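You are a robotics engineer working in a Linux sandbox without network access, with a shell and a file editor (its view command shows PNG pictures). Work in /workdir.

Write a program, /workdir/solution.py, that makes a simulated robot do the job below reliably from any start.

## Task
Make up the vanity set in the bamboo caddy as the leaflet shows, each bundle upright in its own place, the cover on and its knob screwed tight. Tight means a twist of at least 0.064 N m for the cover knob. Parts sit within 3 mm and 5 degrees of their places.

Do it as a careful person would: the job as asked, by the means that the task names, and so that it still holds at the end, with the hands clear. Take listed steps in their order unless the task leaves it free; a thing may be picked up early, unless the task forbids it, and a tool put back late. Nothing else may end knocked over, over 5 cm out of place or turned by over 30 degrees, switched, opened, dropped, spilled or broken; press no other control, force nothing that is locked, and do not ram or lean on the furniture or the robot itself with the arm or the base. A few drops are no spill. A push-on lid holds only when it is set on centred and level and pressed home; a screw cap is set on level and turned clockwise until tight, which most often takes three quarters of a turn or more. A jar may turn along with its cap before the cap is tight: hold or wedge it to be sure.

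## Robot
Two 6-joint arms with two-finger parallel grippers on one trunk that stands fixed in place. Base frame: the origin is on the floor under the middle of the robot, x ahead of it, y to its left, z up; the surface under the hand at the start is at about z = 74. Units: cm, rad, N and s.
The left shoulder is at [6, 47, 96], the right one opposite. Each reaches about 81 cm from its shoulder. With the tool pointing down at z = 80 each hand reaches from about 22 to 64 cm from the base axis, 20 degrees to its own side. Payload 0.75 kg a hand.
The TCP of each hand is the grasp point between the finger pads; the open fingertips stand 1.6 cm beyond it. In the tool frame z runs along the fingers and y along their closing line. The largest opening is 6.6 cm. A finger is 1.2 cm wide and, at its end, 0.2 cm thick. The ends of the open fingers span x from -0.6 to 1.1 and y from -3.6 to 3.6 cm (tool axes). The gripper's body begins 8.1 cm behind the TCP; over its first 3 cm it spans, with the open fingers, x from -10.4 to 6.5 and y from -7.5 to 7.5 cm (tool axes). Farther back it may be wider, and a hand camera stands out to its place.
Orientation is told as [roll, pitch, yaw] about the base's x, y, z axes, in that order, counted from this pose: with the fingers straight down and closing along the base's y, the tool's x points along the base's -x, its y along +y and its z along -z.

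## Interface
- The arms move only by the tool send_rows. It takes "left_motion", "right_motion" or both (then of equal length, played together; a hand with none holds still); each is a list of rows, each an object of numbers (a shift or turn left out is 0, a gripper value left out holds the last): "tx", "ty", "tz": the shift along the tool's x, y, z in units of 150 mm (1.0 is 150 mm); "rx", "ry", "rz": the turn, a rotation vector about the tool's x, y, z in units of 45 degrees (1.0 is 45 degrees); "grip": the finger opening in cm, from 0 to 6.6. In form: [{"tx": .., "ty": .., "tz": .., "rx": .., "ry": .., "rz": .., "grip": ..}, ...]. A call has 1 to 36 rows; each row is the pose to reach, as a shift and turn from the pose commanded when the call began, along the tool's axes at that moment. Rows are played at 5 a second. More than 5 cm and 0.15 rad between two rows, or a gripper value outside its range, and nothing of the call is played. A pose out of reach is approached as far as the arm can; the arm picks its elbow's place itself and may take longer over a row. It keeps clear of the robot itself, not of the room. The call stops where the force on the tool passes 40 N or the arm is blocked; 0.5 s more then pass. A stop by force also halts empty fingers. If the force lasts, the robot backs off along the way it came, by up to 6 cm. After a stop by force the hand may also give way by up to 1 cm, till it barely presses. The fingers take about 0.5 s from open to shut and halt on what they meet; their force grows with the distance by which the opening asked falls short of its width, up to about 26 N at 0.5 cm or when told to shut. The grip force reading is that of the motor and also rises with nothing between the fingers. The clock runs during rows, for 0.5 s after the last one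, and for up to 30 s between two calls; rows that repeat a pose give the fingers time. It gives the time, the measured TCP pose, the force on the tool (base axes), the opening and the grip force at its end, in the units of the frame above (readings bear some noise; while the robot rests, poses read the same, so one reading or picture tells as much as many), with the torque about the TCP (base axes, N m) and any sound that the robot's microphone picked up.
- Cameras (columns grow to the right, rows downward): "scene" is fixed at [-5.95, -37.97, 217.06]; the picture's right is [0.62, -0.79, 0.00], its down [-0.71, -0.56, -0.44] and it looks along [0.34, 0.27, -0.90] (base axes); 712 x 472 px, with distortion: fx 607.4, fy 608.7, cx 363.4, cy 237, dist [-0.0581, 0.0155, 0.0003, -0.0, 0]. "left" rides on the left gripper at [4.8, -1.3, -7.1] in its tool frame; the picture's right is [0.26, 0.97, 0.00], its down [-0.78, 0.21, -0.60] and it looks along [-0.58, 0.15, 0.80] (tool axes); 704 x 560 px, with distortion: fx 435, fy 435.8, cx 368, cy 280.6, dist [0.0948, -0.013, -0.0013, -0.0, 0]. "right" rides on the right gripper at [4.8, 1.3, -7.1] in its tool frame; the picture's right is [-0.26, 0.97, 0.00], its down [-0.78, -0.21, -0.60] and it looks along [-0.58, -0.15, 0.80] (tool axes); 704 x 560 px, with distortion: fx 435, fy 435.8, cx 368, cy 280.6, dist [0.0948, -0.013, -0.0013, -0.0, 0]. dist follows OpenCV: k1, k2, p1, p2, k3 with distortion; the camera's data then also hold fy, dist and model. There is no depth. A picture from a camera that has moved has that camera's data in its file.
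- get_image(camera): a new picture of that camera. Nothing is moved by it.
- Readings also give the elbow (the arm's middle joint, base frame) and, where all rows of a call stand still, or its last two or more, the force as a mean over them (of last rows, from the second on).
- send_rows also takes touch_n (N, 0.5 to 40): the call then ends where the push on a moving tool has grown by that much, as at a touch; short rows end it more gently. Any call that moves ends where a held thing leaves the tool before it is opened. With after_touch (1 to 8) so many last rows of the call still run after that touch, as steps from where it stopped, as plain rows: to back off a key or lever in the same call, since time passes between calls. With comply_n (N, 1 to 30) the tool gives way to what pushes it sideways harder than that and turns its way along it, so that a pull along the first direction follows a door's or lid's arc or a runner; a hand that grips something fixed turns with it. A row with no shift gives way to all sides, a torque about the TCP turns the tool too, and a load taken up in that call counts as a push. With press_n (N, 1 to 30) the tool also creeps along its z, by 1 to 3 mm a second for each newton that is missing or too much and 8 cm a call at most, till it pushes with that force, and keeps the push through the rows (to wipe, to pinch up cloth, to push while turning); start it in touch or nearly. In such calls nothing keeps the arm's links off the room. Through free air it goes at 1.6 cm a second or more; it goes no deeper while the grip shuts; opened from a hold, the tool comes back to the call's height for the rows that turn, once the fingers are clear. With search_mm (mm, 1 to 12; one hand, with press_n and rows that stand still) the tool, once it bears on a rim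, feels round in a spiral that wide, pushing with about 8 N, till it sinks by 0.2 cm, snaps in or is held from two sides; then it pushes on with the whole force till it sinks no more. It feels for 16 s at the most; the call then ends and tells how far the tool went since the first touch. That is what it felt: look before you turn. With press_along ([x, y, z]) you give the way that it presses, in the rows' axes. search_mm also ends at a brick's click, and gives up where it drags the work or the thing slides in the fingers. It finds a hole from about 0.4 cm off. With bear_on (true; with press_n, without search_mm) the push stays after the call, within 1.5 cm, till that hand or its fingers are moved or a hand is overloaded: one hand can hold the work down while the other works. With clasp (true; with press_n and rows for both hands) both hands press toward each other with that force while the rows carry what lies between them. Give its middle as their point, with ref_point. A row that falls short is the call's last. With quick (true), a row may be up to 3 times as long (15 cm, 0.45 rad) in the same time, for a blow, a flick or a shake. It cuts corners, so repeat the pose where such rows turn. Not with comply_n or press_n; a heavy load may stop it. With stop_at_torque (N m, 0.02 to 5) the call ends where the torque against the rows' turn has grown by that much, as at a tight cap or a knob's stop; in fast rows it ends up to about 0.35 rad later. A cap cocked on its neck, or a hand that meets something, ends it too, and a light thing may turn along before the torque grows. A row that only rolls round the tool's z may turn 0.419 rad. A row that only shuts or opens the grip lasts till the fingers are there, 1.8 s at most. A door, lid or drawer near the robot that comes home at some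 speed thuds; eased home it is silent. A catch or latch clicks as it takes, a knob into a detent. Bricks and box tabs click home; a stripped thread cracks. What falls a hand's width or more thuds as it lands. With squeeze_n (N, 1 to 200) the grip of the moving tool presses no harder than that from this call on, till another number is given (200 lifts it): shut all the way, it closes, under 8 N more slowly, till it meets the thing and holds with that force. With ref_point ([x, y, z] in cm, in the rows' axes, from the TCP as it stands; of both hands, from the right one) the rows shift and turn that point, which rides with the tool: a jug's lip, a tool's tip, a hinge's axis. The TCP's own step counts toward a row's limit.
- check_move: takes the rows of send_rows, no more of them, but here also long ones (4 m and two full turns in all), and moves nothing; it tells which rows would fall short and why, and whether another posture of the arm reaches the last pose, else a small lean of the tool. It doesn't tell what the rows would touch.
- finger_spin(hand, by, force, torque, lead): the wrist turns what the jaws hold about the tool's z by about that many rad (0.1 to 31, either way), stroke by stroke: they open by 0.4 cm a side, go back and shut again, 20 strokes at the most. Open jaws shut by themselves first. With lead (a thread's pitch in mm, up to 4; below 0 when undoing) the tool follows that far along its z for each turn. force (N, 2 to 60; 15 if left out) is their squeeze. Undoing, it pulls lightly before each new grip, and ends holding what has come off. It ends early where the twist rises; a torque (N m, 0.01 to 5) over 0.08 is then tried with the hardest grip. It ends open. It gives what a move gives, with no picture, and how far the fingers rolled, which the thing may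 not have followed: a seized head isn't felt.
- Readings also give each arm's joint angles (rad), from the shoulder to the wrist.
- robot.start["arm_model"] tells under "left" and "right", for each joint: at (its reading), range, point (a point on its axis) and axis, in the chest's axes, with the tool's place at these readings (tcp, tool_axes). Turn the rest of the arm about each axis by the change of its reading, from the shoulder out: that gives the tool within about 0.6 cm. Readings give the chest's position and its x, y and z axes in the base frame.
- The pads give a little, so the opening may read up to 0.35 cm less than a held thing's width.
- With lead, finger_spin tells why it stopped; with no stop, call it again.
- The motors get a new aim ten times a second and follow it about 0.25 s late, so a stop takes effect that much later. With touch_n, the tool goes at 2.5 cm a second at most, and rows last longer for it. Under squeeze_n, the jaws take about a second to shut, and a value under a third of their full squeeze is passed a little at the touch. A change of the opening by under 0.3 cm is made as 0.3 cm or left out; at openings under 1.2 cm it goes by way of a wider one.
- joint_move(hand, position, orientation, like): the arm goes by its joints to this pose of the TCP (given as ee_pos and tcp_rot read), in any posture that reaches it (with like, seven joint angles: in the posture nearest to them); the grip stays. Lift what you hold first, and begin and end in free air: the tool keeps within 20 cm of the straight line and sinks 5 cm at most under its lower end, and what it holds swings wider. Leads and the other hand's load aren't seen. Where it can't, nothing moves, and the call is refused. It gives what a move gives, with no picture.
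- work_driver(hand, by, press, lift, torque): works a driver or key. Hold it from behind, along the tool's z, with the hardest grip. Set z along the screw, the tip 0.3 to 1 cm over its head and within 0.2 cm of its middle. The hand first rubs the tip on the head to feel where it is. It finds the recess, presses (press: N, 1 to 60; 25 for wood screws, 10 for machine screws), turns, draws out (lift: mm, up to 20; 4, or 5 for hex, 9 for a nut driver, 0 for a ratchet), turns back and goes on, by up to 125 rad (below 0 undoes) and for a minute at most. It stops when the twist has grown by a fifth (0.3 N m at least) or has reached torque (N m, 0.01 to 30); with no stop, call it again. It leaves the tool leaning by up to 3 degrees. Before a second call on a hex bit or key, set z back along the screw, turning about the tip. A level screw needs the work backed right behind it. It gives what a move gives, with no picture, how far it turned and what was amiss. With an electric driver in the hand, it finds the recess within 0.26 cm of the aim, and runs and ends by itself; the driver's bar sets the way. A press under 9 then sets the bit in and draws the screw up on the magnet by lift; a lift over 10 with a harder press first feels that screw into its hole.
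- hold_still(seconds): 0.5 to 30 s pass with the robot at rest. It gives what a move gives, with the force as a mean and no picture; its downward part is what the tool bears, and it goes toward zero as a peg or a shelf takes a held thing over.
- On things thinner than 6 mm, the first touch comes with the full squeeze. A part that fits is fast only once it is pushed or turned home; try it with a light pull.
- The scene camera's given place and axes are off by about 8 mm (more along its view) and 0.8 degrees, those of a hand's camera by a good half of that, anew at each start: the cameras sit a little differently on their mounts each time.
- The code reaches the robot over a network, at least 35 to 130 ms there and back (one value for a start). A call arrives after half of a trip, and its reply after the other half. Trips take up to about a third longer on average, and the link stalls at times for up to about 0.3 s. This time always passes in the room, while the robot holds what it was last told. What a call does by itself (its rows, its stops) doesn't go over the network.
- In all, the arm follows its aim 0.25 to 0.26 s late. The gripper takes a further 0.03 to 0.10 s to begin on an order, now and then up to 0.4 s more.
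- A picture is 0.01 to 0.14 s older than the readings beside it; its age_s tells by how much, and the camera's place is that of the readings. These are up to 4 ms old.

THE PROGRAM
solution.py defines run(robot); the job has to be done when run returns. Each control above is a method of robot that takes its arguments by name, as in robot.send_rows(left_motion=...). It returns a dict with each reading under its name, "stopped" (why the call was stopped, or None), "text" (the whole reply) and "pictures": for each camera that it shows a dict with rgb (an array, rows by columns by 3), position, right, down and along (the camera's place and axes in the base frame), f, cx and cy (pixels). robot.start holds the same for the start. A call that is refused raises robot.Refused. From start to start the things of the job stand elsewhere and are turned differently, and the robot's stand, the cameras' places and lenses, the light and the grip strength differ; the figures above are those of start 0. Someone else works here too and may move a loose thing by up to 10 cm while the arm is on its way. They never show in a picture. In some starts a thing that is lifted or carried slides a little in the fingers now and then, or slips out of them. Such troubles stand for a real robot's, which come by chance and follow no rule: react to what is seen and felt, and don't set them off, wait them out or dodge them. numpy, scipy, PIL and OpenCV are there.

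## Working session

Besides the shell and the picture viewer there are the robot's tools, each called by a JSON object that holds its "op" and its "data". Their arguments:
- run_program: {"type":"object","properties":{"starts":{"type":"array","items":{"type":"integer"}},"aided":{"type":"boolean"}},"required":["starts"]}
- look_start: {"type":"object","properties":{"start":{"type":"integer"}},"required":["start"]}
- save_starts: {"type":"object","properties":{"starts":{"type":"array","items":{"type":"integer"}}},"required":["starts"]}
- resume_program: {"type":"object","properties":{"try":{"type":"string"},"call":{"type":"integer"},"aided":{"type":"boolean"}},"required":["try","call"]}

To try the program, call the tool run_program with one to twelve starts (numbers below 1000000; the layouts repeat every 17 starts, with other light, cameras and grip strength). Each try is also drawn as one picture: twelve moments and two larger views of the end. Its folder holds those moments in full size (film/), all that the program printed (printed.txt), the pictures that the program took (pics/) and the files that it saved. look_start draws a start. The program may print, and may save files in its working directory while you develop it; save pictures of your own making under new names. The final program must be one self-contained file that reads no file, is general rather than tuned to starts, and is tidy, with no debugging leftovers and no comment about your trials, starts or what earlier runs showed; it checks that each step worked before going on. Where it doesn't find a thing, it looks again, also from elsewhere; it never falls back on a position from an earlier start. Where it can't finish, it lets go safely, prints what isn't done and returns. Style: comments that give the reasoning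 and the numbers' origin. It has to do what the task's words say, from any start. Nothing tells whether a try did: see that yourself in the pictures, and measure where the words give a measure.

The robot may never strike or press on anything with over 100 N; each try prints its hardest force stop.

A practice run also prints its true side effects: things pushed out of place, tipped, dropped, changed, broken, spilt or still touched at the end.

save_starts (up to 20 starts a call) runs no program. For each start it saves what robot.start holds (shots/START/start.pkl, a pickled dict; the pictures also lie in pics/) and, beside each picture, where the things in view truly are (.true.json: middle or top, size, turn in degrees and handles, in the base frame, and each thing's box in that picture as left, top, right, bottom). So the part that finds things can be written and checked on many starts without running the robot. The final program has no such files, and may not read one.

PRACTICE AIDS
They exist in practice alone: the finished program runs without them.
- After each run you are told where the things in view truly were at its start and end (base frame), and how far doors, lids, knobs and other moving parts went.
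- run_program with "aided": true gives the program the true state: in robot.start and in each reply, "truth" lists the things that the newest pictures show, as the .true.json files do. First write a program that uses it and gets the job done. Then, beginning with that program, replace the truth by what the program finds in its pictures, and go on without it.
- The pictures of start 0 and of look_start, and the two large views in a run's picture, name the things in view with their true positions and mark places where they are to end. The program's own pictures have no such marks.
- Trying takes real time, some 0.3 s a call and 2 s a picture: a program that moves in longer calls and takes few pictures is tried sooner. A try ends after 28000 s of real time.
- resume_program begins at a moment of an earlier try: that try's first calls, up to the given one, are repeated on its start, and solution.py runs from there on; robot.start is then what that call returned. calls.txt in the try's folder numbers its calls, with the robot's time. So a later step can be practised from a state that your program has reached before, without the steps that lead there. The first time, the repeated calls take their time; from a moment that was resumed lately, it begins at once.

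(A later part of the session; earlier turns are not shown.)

View /tmp/m0.png

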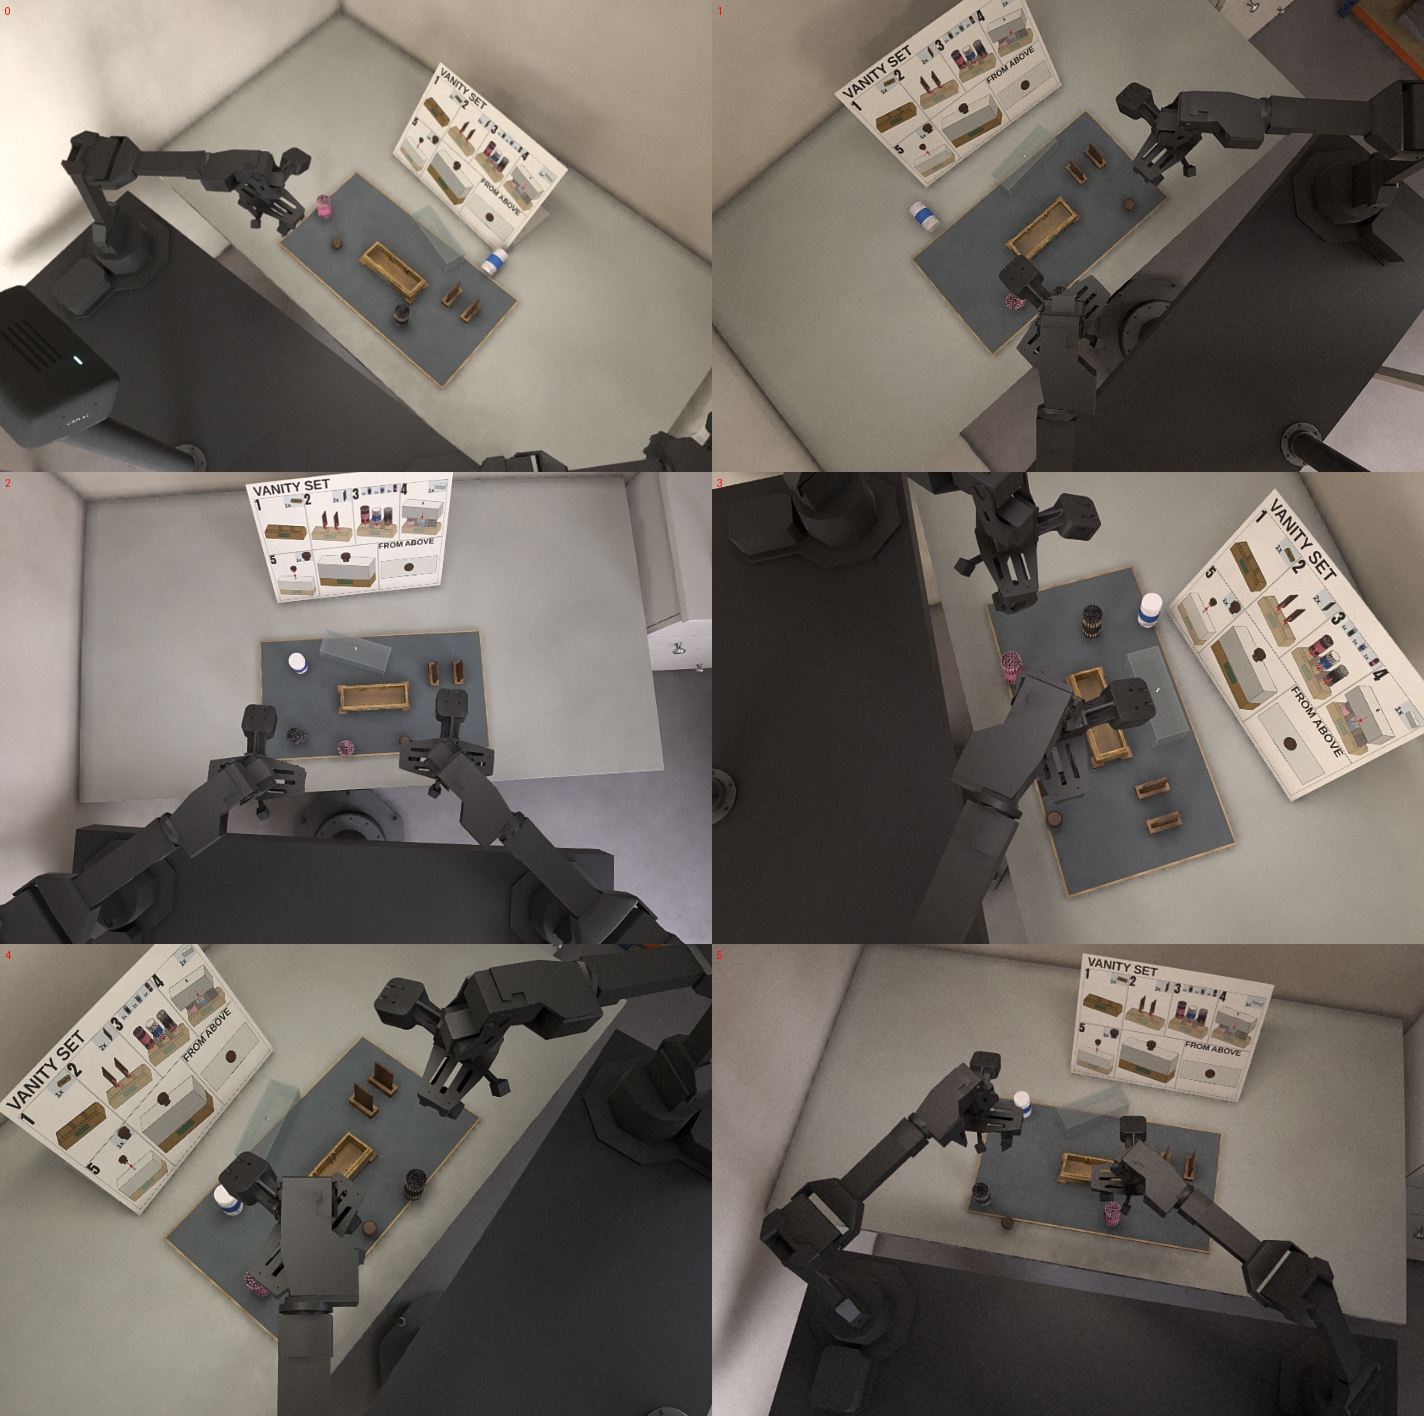

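View /tmp/m6.png

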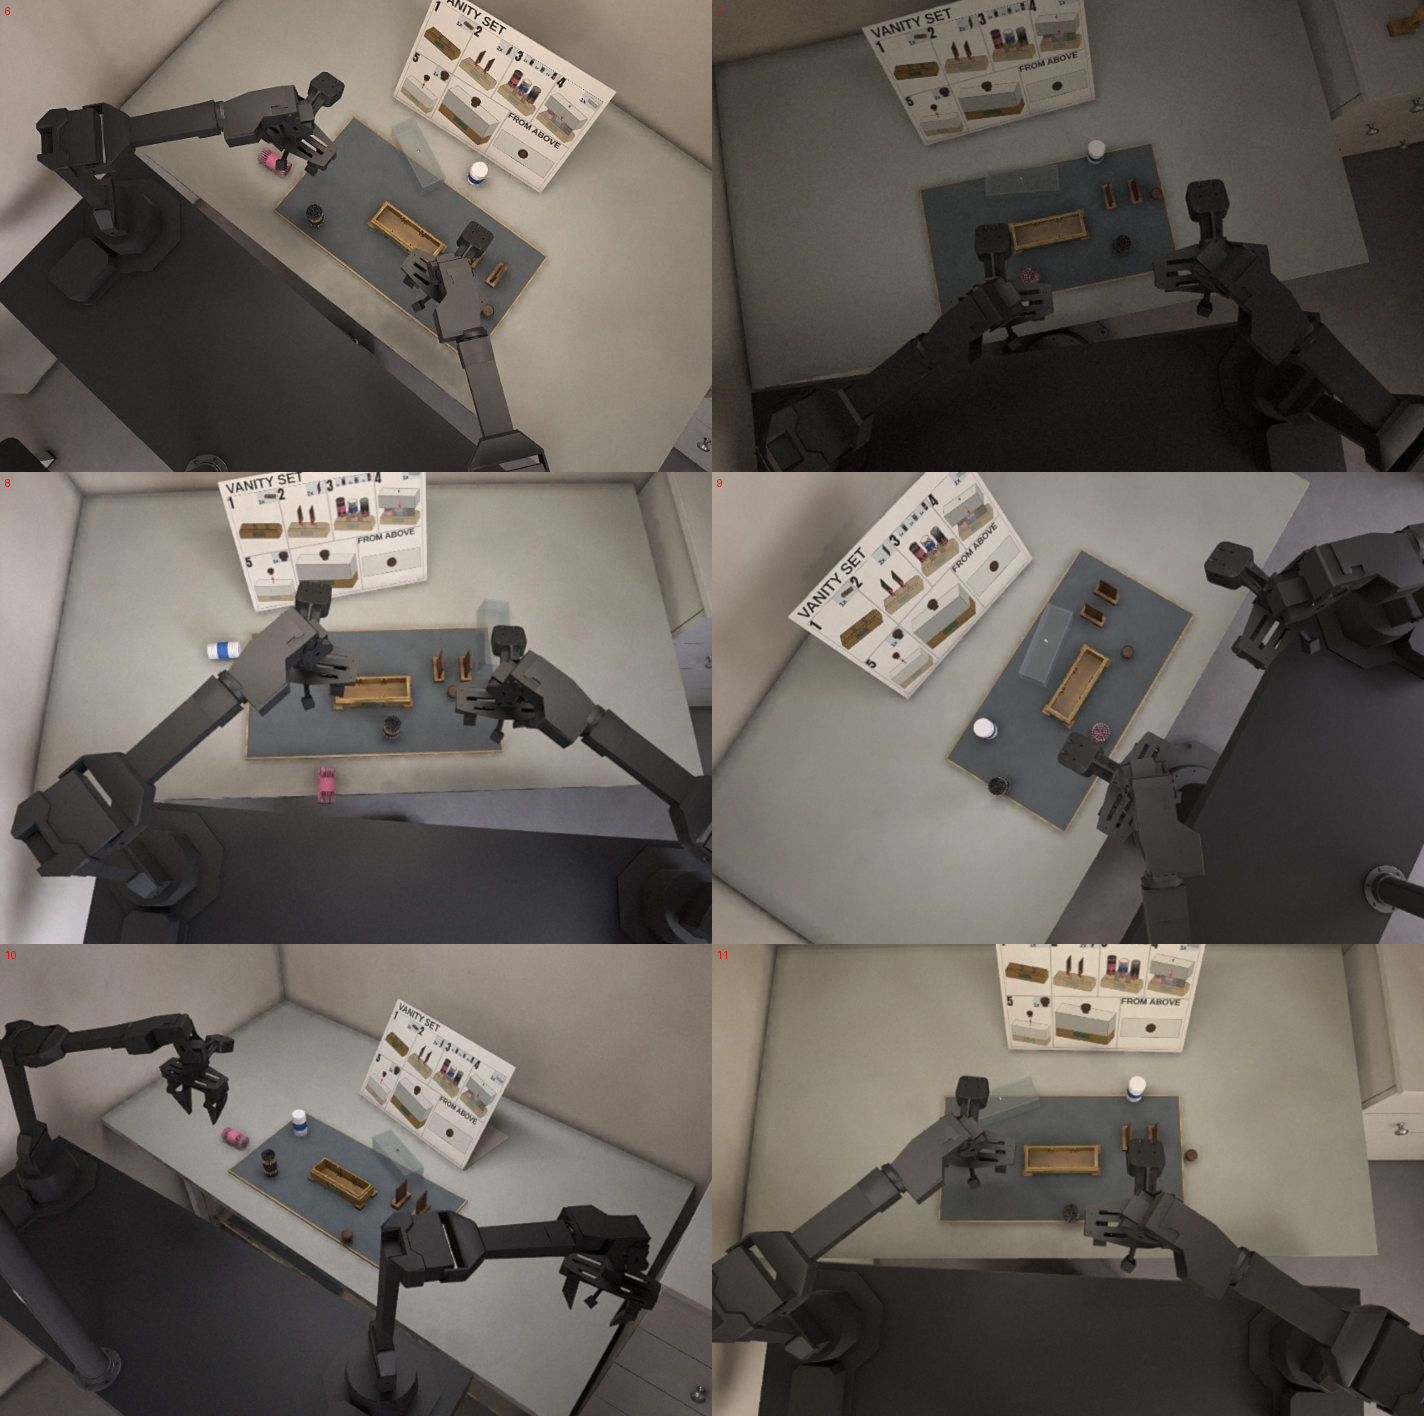

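View /tmp/m12.png

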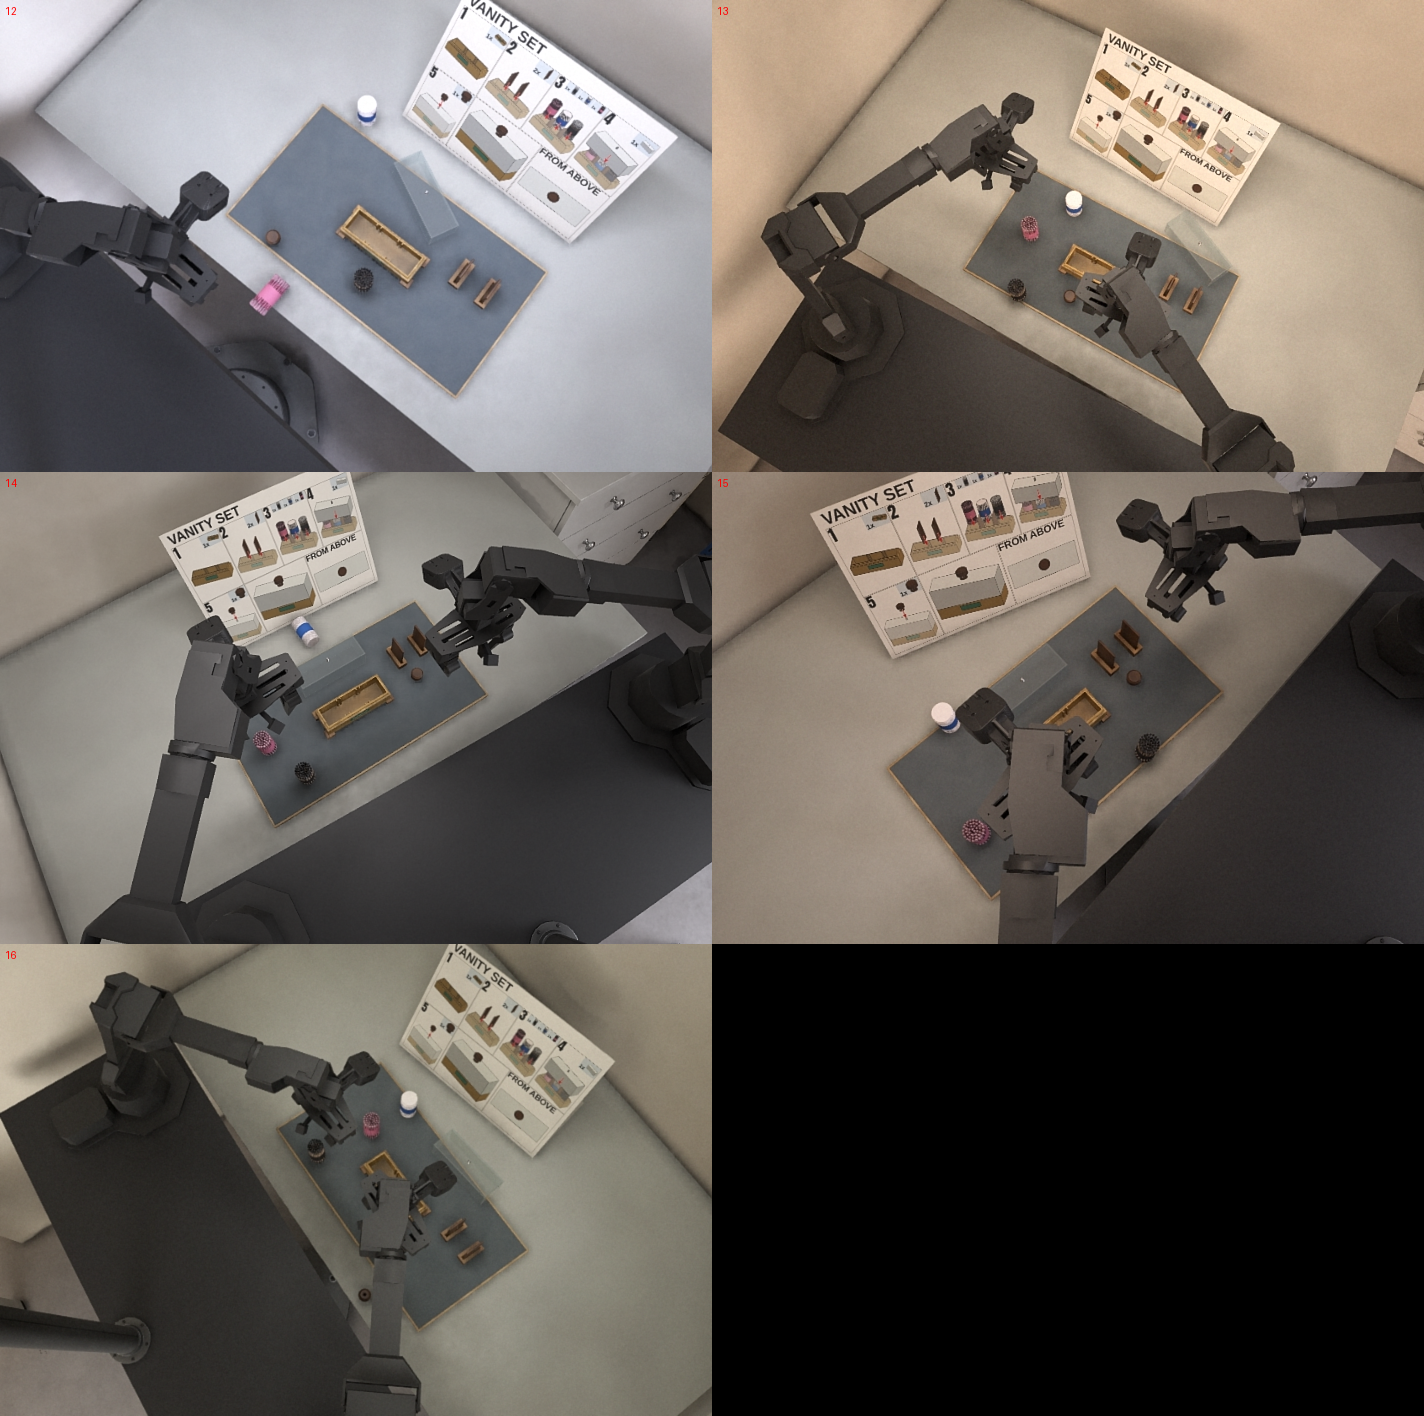

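```bash
mkdir -p /workdir/dev && cd /workdir && cat > dev/base0.py <<'EOF'
import numpy as np, cv2, pickle, time, os
from scipy.spatial.transform import Rotation as Rot
R0=np.diag([-1.,1.,-1.])
def rpy2R(r): return Rot.from_euler('xyz',r).as_matrix()@R0
class Rig:
    def __init__(s,robot):
        s.r=robot; s.last=robot.start; s.log=[]; s.shots=[]
    def pose(s,h): return np.array(s.last[h+'_ee_pos']), rpy2R(s.last[h+'_tcp_rot'])
    def rows(s,h,p,R,step=2.5,rstep=0.1,grip=None,hold=2):
        p0,Rr=s.pose(h)
        d=Rr.T@(np.array(p)-p0); w=Rot.from_matrix(Rr.T@R).as_rotvec()
        n=int(max(1,np.ceil(np.linalg.norm(d)/step),np.ceil(np.linalg.norm(w)/rstep)))
        n=min(n,36-hold)
        rows=[]
        for i in list(range(1,n+1))+[n]*hold:
            a=i/n
            r=dict(tx=d[0]*a/15,ty=d[1]*a/15,tz=d[2]*a/15,rx=w[0]*a/(np.pi/4),ry=w[1]*a/(np.pi/4),rz=w[2]*a/(np.pi/4))
            r={k:float(v) for k,v in r.items()}
            if grip is not None: r['grip']=grip
            rows.append(r)
        return rows
    def send(s,h,rows,**k):
        t=time.time()
        s.last=s.r.send_rows(**{h+'_motion':rows},**k); s.dt=time.time()-t
        return s.last
    def go(s,h,p,R,**k):
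        kk={a:k.pop(a) for a in list(k) if a in('step','rstep','grip','hold')}
        return s.send(h,s.rows(h,p,R,**kk),**k)
    def shot(s,cam,tag=''):
        o=s.r.get_image(camera=cam)
        s.shots.append(dict(tag=tag,cam=cam,reply=o,last={k:v for k,v in s.last.items() if k!='pictures'}))
        return o
    def save(s,name='shots.pkl'): pickle.dump(s.shots,open(name,'wb'))
EOF
cat dev/base0.py > solution.py; cat >> solution.py <<'EOF'
def run(robot):
    g=Rig(robot)
    print(os.getcwd(), [a for a in dir(robot) if not a.startswith('_')])
    T={t['name']:t for t in robot.start['truth']} if isinstance(robot.start['truth'],list) else robot.start['truth']
    print(robot.start['truth'])
    o=g.go('left',[30,45,105],rpy2R([0,0,0]))
    print(o.keys(), o['text'], g.dt, list(o.get('pictures',{})))
    t=time.time(); o=g.shot('scene'); print(o.keys(),o['text'],time.time()-t)
    def view(tag,target,dist,pitch,yaw,roll=0):
        R=rpy2R([roll,pitch,yaw])
        al=R@np.array([-0.58,-0.15,0.80]); cam=np.array(target)-al*dist
        p=cam-R@np.array([4.8,1.3,-7.1])
        o=g.go('right',p,R); 
        print(tag,p.round(2),o['right_ee_pos'],o['right_tcp_rot'],o['stopped'],o['right_force'],o['right_joint angles'])
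        g.shot('right',tag)
    view('caddy far',[51.5,-5.2,77],30,0.3,0)
    view('caddy top',[51.5,-5.2,77],20,0.6,0)
    view('caddy near',[51.5,-5.2,78],17,0.0,0)
    view('caddy side',[51.5,-5.2,78],18,0.0,1.57)
    view('div',[58.3,-22.6,79],18,0.0,1.0)
    view('div',[58.3,-22.6,79],18,0.0,0.0)
    view('cover',[62,0,80],20,0.0,0.0)
    view('knob',[41.3,-13,77],16,0.0,0.0)
    view('pink',[38.8,0.9,81],16,0.0,0.0)
    view('leaflet',[82,-8,88],32,-0.6,0.0)
    for gr in (4.0,2.0,0.0):
        g.send('right',[dict(grip=gr)]); g.shot('right','grip%g'%gr)
    g.save()
EOF
```

```text
(no output)
```

{"op": "run_program", "data": {"starts": [2], "aided": true}}

```text
start 2: the program ran to its end; ended at 31 s after 28 calls; force stops 0; side effects: none; picture: runs/002_start2/film.png
truly, at the start (base frame, cm): divider middle [58.0, -19.6, 78.5], turned -84.0 degrees; divider middle [58.6, -25.6, 78.5], turned -84.0 degrees; pink swab bundle middle [38.8, 0.9, 78.6], turned -151.0 degrees; blue banded pad stack middle [58.5, 13.4, 78.3], turned 99.0 degrees; black swab bundle middle [41.1, 12.8, 78.6], turned -176.0 degrees; clear cover middle [62.1, -0.2, 78.3], turned 76.0 degrees; cover knob middle [41.3, -13.0, 76.2], turned -64.0 degrees; bamboo caddy middle [51.5, -5.2, 76.9], turned -84.0 degrees; vanity set kitting board middle [52.5, -5.1, 75.2], turned -84.0 degrees
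truly, at the end (base frame, cm): divider middle [58.0, -19.6, 78.5], turned -84.0 degrees; divider middle [58.6, -25.6, 78.5], turned -84.0 degrees; pink swab bundle middle [38.8, 0.9, 78.6], turned -151.0 degrees; blue banded pad stack middle [58.5, 13.4, 78.3], turned 99.0 degrees; black swab bundle middle [41.1, 12.8, 78.6], turned -176.0 degrees; clear cover middle [62.1, -0.2, 78.3], turned 76.0 degrees; cover knob middle [41.3, -13.0, 76.2], turned -64.0 degrees; bamboo caddy middle [51.5, -5.2, 76.9], turned -84.0 degrees; vanity set kitting board middle [52.5, -5.1, 75.2], turned -84.0 degrees; vanity set leaflet middle [87.7, 1.3, 87.3], turned -81.0 degrees
angles', 'right_elbow', "left joints allow a turn about the tool's z of", 'chest position', 'chest axes', 'truth', 'pictures']) time: 3.6
left_ee_pos: [30.02, 44.81, 104.82]
left_tcp_rot: [-0.017, 0.002, -0.002]
left_force: [2.2, -1.8, 0.5]
left_mean force: [2.62, -0.19, 1.29]
left_wrist_torque: [0.0, -0.04, 0.07]
left_finger_gap: 6.59
left_gripper_force: 0.1
left_joint angles: [0.077, -0.387, 0.0, 2.0, 0.017, 1.531, 0.073]
left_elbow: [0.21, 47.41, 126.0]
right_ee_pos: [37.72, -17.68, 100.45]
right_tcp_rot: [-0.014, 0.017, 0.005]
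right_force: [0.0, 0.3, -0.6]
right_mean force: [0.8, 0.88, 0.6]
right_wrist_torque: [-0.05, -0.01, -0.01]
right_finger_gap: 6.59
right_gripper_force: 0.0
right_joint angles: [0.745, 0.271, 0.0, 1.395, 0.003, 1.497, 0.738]
right_elbow: [16.1, -37.7, 123.27]
left joints allow a turn about the tool's z of: [3.142, -2.967]
chest position: [-0.01, -0.01, 96.01]
chest axes: [[1.0, 0.0, 0.0], [0.0, 1.0, 0.0], [0.0, 0.0, 1.0]] 2.821438789367676 []
dict_keys(['stopped', 'text', 'taken', 'truth', 'pictures']) taken 0.6380577087402344
caddy far [44.46 -2.   96.87] [42.25, -7.6, 98.3] [-0.011, 0.199, -0.002] None [-1.9, -2.7, 0.3] [0.778, 0.974, 0.0, 0.26, 0.15, 2.054, 0.838]
caddy top [50.91 -3.5  88.19] [42.19, -7.49, 98.18] [-0.009, 0.204, 0.002] None [-1.9, -1.2, 0.9] [0.778, 0.984, 0.0, 0.244, 0.155, 2.063, 0.838]
caddy near [46.44 -3.95 84.5 ] [46.73, -4.03, 84.34] [-0.002, 0.008, -0.003] None [-5.0, -5.6, 0.4] [0.81, 1.091, 0.0, 0.49, 0.005, 1.569, 0.813]
caddy side [ 50.1  -10.84  85.3 ] [49.49, -10.46, 84.05] [0.012, 0.004, 1.567] None [5.3, 5.0, -1.0] [0.696, 0.923, 0.0, 0.824, 0.003, 1.405, -0.871]
div [ 54.07 -26.59  86.3 ] [54.1, -26.84, 86.45] [0.005, -0.009, 1.012] None [5.2, 1.0, -1.0] [0.393, 0.681, 0.0, 1.199, 0.009, 1.258, -0.621]
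div [ 52.66 -21.2   86.3 ] [52.94, -21.24, 87.16] [0.004, -0.009, -0.005] None [-5.2, -1.9, -0.2] [0.503, 0.723, 0.0, 1.098, -0.002, 1.312, 0.508]
cover [55.2  1.7 88.9] [53.92, -11.8, 87.85] [0.0, -0.008, -0.002] None [-3.6, -3.2, 0.0] [0.635, 1.121, 0.0, 0.312, -0.005, 1.702, 0.635]
knob [ 36.82 -11.9   82.7 ] [36.77, -11.86, 81.98] [-0.01, 0.002, -0.005] None [2.9, 3.3, -0.8] [0.853, 0.579, 0.0, 1.55, -0.005, 1.021, 0.86]
pink [34.32  2.   86.7 ] [34.6, 1.57, 87.41] [0.002, -0.011, 0.0] None [-3.0, -5.5, 0.5] [1.04, 0.852, 0.0, 0.85, -0.007, 1.435, 1.04]
leaflet [60.2 -4.5 95.5] [51.36, -1.93, 92.62] [0.007, -0.4, -0.004] None [-4.1, -3.1, -0.1] [0.874, 1.065, 0.0, 0.318, -0.3, 1.496, 0.859]
```

```bash
cd /workdir; ls runs/002_start2 runs/002_start2/pics; head -c 2500 runs/002_start2/printed.txt; cat runs/002_start2/calls.txt | cut -c1-150 | head; cat > dev/mont.py <<'EOF'
import sys
from PIL import Image, ImageDraw
def mont(files,out,cols=2,scale=1.0,crop=None):
    ims=[Image.open(f).convert('RGB') for f in files]
    if crop: ims=[i.crop(crop) for i in ims]
    w=int(max(i.width for i in ims)*scale); h=int(max(i.height for i in ims)*scale)
    W=Image.new('RGB',(w*cols,h*((len(ims)+cols-1)//cols)))
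    for k,(i,f) in enumerate(zip(ims,files)):
        i=i.resize((int(i.width*scale),int(i.height*scale)),Image.LANCZOS); ImageDraw.Draw(i).text((3,3),f.split('/')[-1],fill=(255,0,0))
        W.paste(i,((k%cols)*w,(k//cols)*h))
    W.save(out)
if __name__=='__main__':
    mont(sys.argv[4:],sys.argv[1],int(sys.argv[2]),float(sys.argv[3]))
EOF
python3 dev/mont.py /tmp/a.png 2 1 $(ls runs/002_start2/pics/*right.png | sed -n 3,8p)
```

```text
runs/002_start2:
calls.txt
film
film.png
pics
printed.txt
shots.pkl
solution.py

runs/002_start2/pics:
000_left.json
000_left.png
000_right.json
000_right.png
000_scene.json
000_scene.png
002_scene.json
002_scene.png
004_right.json
004_right.png
006_right.json
006_right.png
008_right.json
008_right.png
011_right.json
011_right.png
013_right.json
013_right.png
016_right.json
016_right.png
018_right.json
018_right.png
020_right.json
020_right.png
023_right.json
023_right.png
025_right.json
025_right.png
027_right.json
027_right.png
029_right.json
029_right.png
032_right.json
032_right.png
/workdir/runs/002_start2 ['Refused', 'start']
[{'name': 'divider', 'centre': [58.0, -19.6, 78.5], 'size': [0.4, 4.3, 6.6], 'yaw': -84.0, 'tilt': 0, 'foot_top_z': [75.2, 81.8]}, {'name': 'divider', 'centre': [58.6, -25.6, 78.5], 'size': [0.4, 4.3, 6.6], 'yaw': -84.0, 'tilt': 0, 'foot_top_z': [75.2, 81.8]}, {'name': 'pink swab bundle', 'centre': [38.8, 0.9, 78.6], 'size': [3.7, 3.7, 7.5], 'yaw': -151.0, 'tilt': 0, 'foot_top_z': [74.9, 82.4]}, {'name': 'blue banded pad stack', 'centre': [58.5, 13.4, 78.3], 'size': [3.7, 3.7, 6.9], 'yaw': 99.0, 'tilt': 0, 'foot_top_z': [74.9, 81.8]}, {'name': 'black swab bundle', 'centre': [41.1, 12.8, 78.6], 'size': [3.7, 3.7, 7.5], 'yaw': -176.0, 'tilt': 0, 'foot_top_z': [74.9, 82.4]}, {'name': 'clear cover', 'centre': [62.1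, -0.2, 78.3], 'size': [16.2, 5.8, 6.8], 'yaw': 76.0, 'tilt': 0, 'foot_top_z': [74.9, 81.7]}, {'name': 'cover knob', 'centre': [41.3, -13.0, 76.2], 'size': [2.8, 2.8, 2.6], 'yaw': -64.0, 'tilt': 0, 'foot_top_z': [74.9, 77.5]}, {'name': 'bamboo caddy', 'centre': [51.5, -5.2, 76.9], 'size': [16.2, 5.8, 4.0], 'yaw': -84.0, 'tilt': 0, 'foot_top_z': [74.9, 78.9]}, {'name': 'vanity set kitting board', 'centre': [52.5, -5.1, 75.2], 'size': [56.0, 30.0, 2.4], 'yaw': -84.0, 'tilt': 0, 'foot_top_z': [74.0, 76.4]}]
dict_keys(['stopped', 'text', 'time', 'left_ee_pos', 'left_tcp_rot', 'left_force', 'left_mean force', 'left_wrist_torque', 'left_finger_gap', 'left_gripper_force', 'left_joint angles', 'left_elbow', 'right_ee_pos', 'right_tcp_rot', 'right_force', 'right_mean force', 'right_wrist_torque', 'right_finger_gap', 'right_gripper_force', 'right_joint angles', 'right_elbow', "left joints allow a turn about the tool's z of", 'chest position', 'chest axes', 'truth', 'pictures']) time: 3.6
left_ee_pos: [30.02, 44.81, 104.82]
left_tcp_rot: [-0.017, 0.002, -0.002]
left_force: [2.2, -1.8, 0.5]
left_mean force: [2.62, -0.19, 1.29]
left_wrist_torque: [0.0, -0.04, 0.07]
left_finger_gap: 6.59
left_gripper_force: 0.1
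left_joint angles: [0.077, -0.387, 0.0, 2.0, 0.017, 1.531, 0.073]
left_elbow: [0.21, 47.41, 126.0]
right_ee_pos: [37.72, -17.68, 100.45]
right_tcp_rot: [-0.014, 0.017, 0.005]
right_force: [0.0, 0.3, -0.6]
right_mean force: [0.8, 0.88, 0.6]
right_wrist_torque: [-0.05, -0.01, -0.01]
right_finger_gap: 6.59
right_gripper_force: 0.0
right_joint angles: [0.745, 0.271, 0.0, 1.395, 0.003, 1.497, 0.738]
right_elbow: [16.1, -37.7, 123.27]
left joints allow a turn about the tool's z of: [3.142, -2.967]
chest position: [-0.1 3.6 s send_rows
2 3.7 s get_image
3 5.3 s send_rows
4 5.4 s get_image
5 6.2 s send_rows
6 6.3 s get_image
7 8.5 s send_rows
8 8.6 s get_image
9 12.8 s send_rows
10 12.8 s get_image
```

View /tmp/a.png

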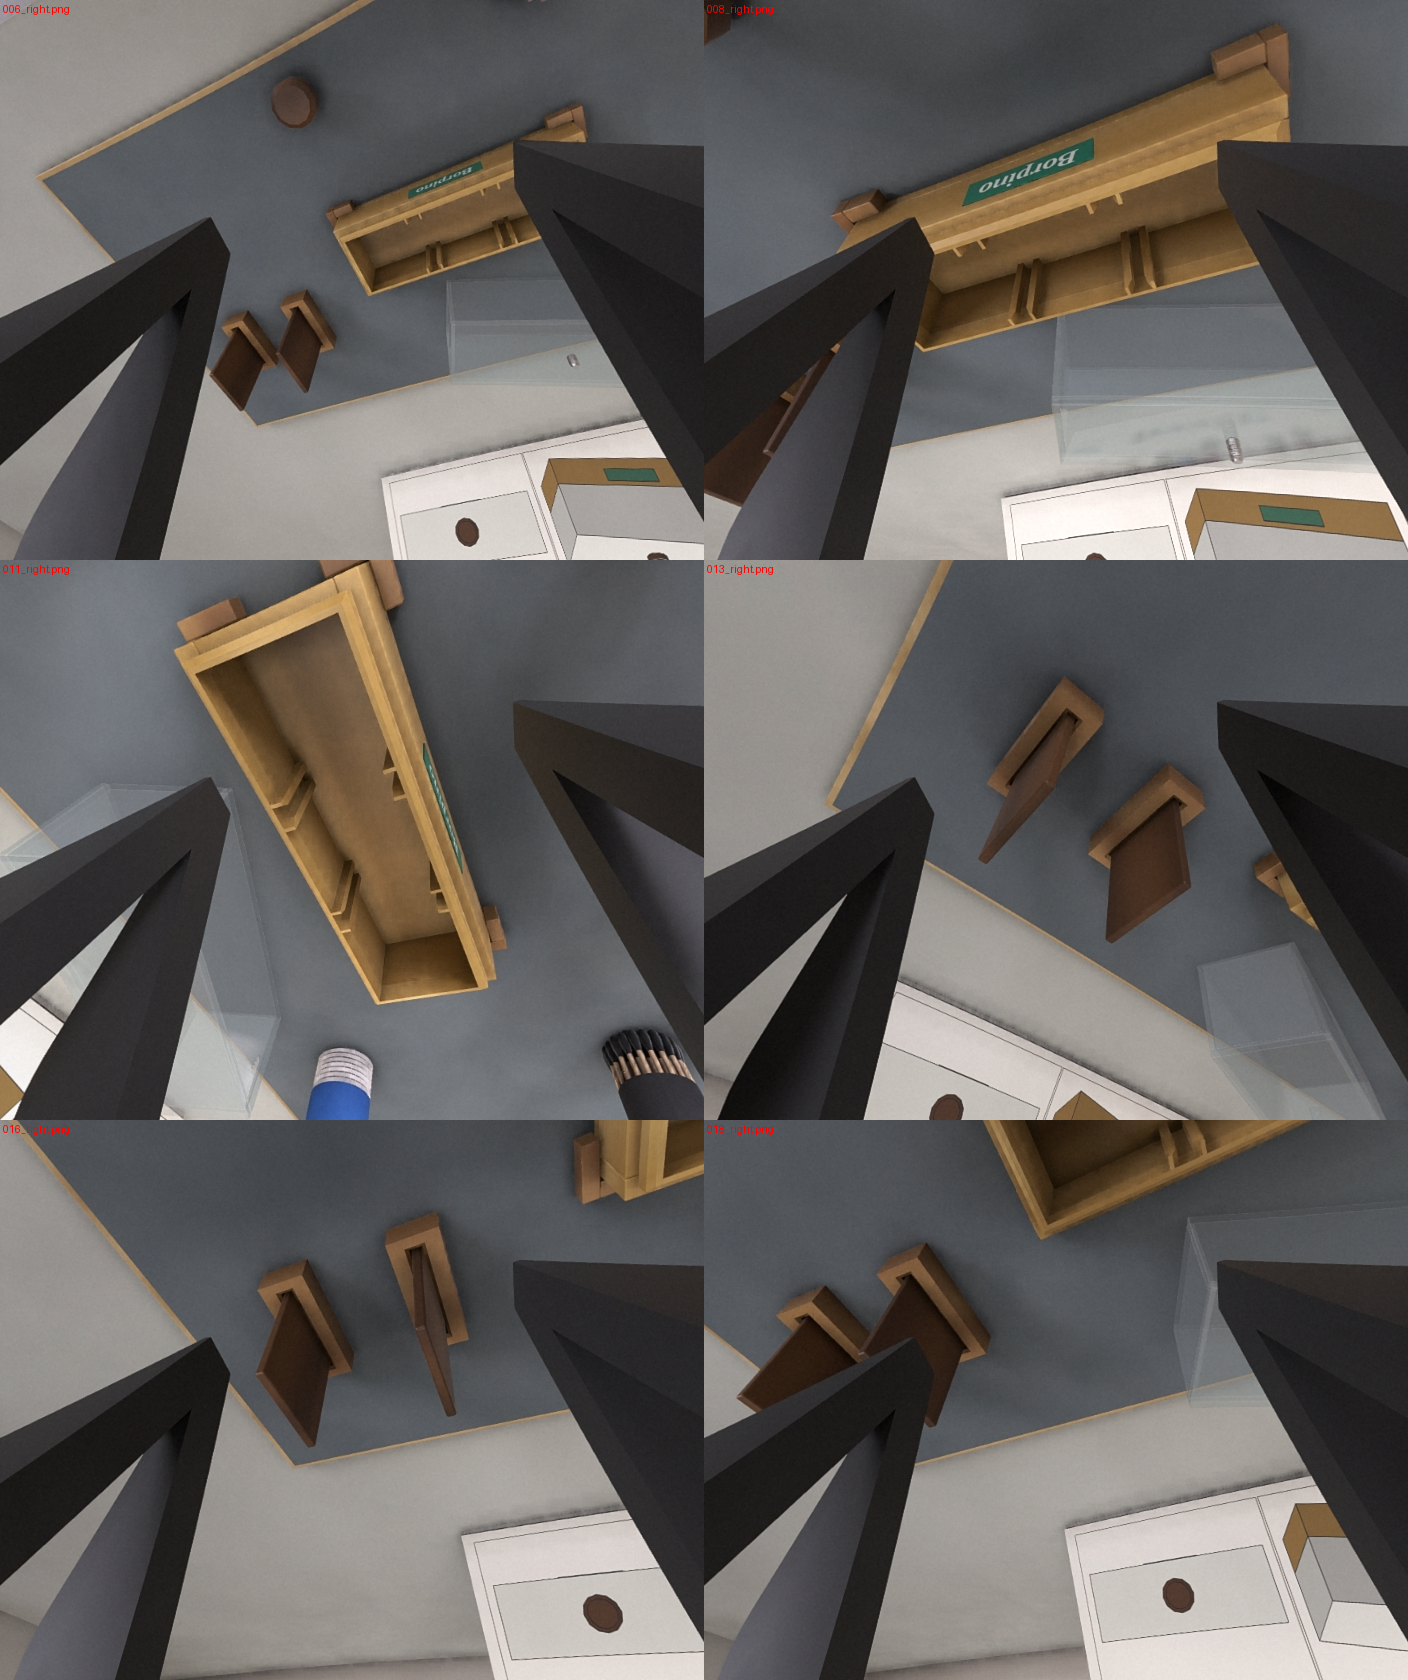

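```bash
cd /workdir; python3 dev/mont.py /tmp/a.png 2 1 $(ls runs/002_start2/pics/*right.png | sed -n '9,11p;14p'); python3 - <<'EOF'
from PIL import Image
a=Image.open('/workdir/runs/002_start2/pics/025_right.png').rotate(180); a.save('/tmp/b.png')
EOF
```

```text
(no output)
```

View /tmp/a.png

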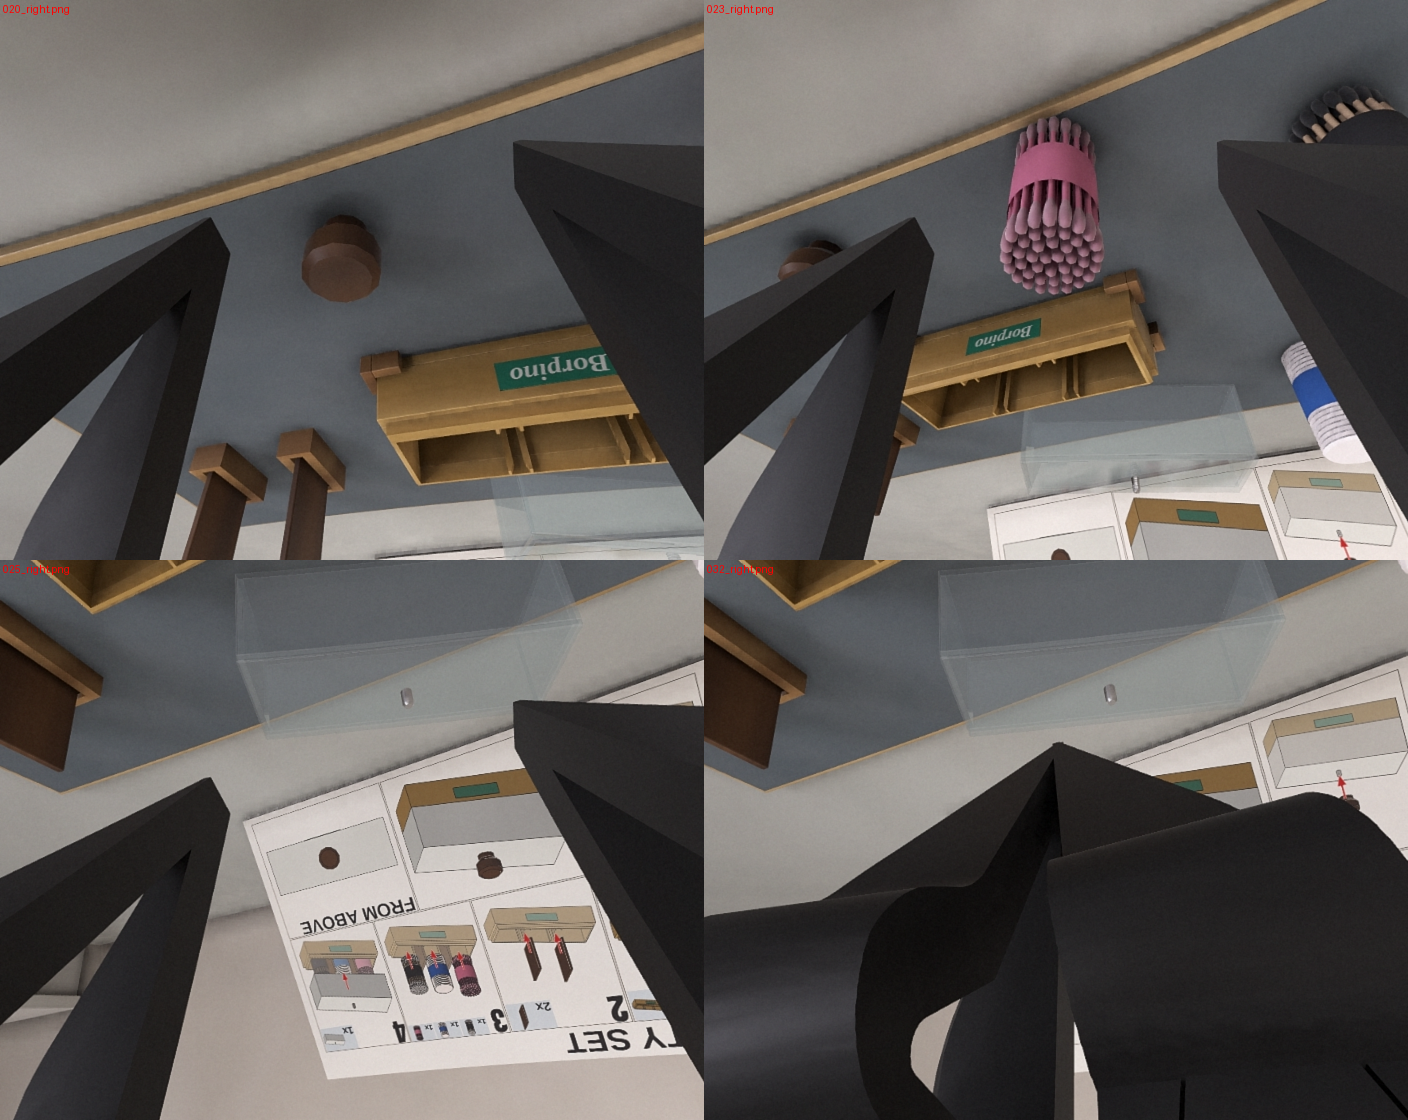

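```bash
cd /workdir; python3 - <<'EOF'
from PIL import Image
a=Image.open('runs/002_start2/pics/008_right.png').crop((110,10,610,370)).resize((1500,1080),Image.BICUBIC); a.save('/tmp/a.png')
a=Image.open('runs/002_start2/pics/011_right.png').crop((160,0,530,460)).resize((1110,1380),Image.BICUBIC); a.save('/tmp/b.png')
EOF
```

```text
(no output)
```

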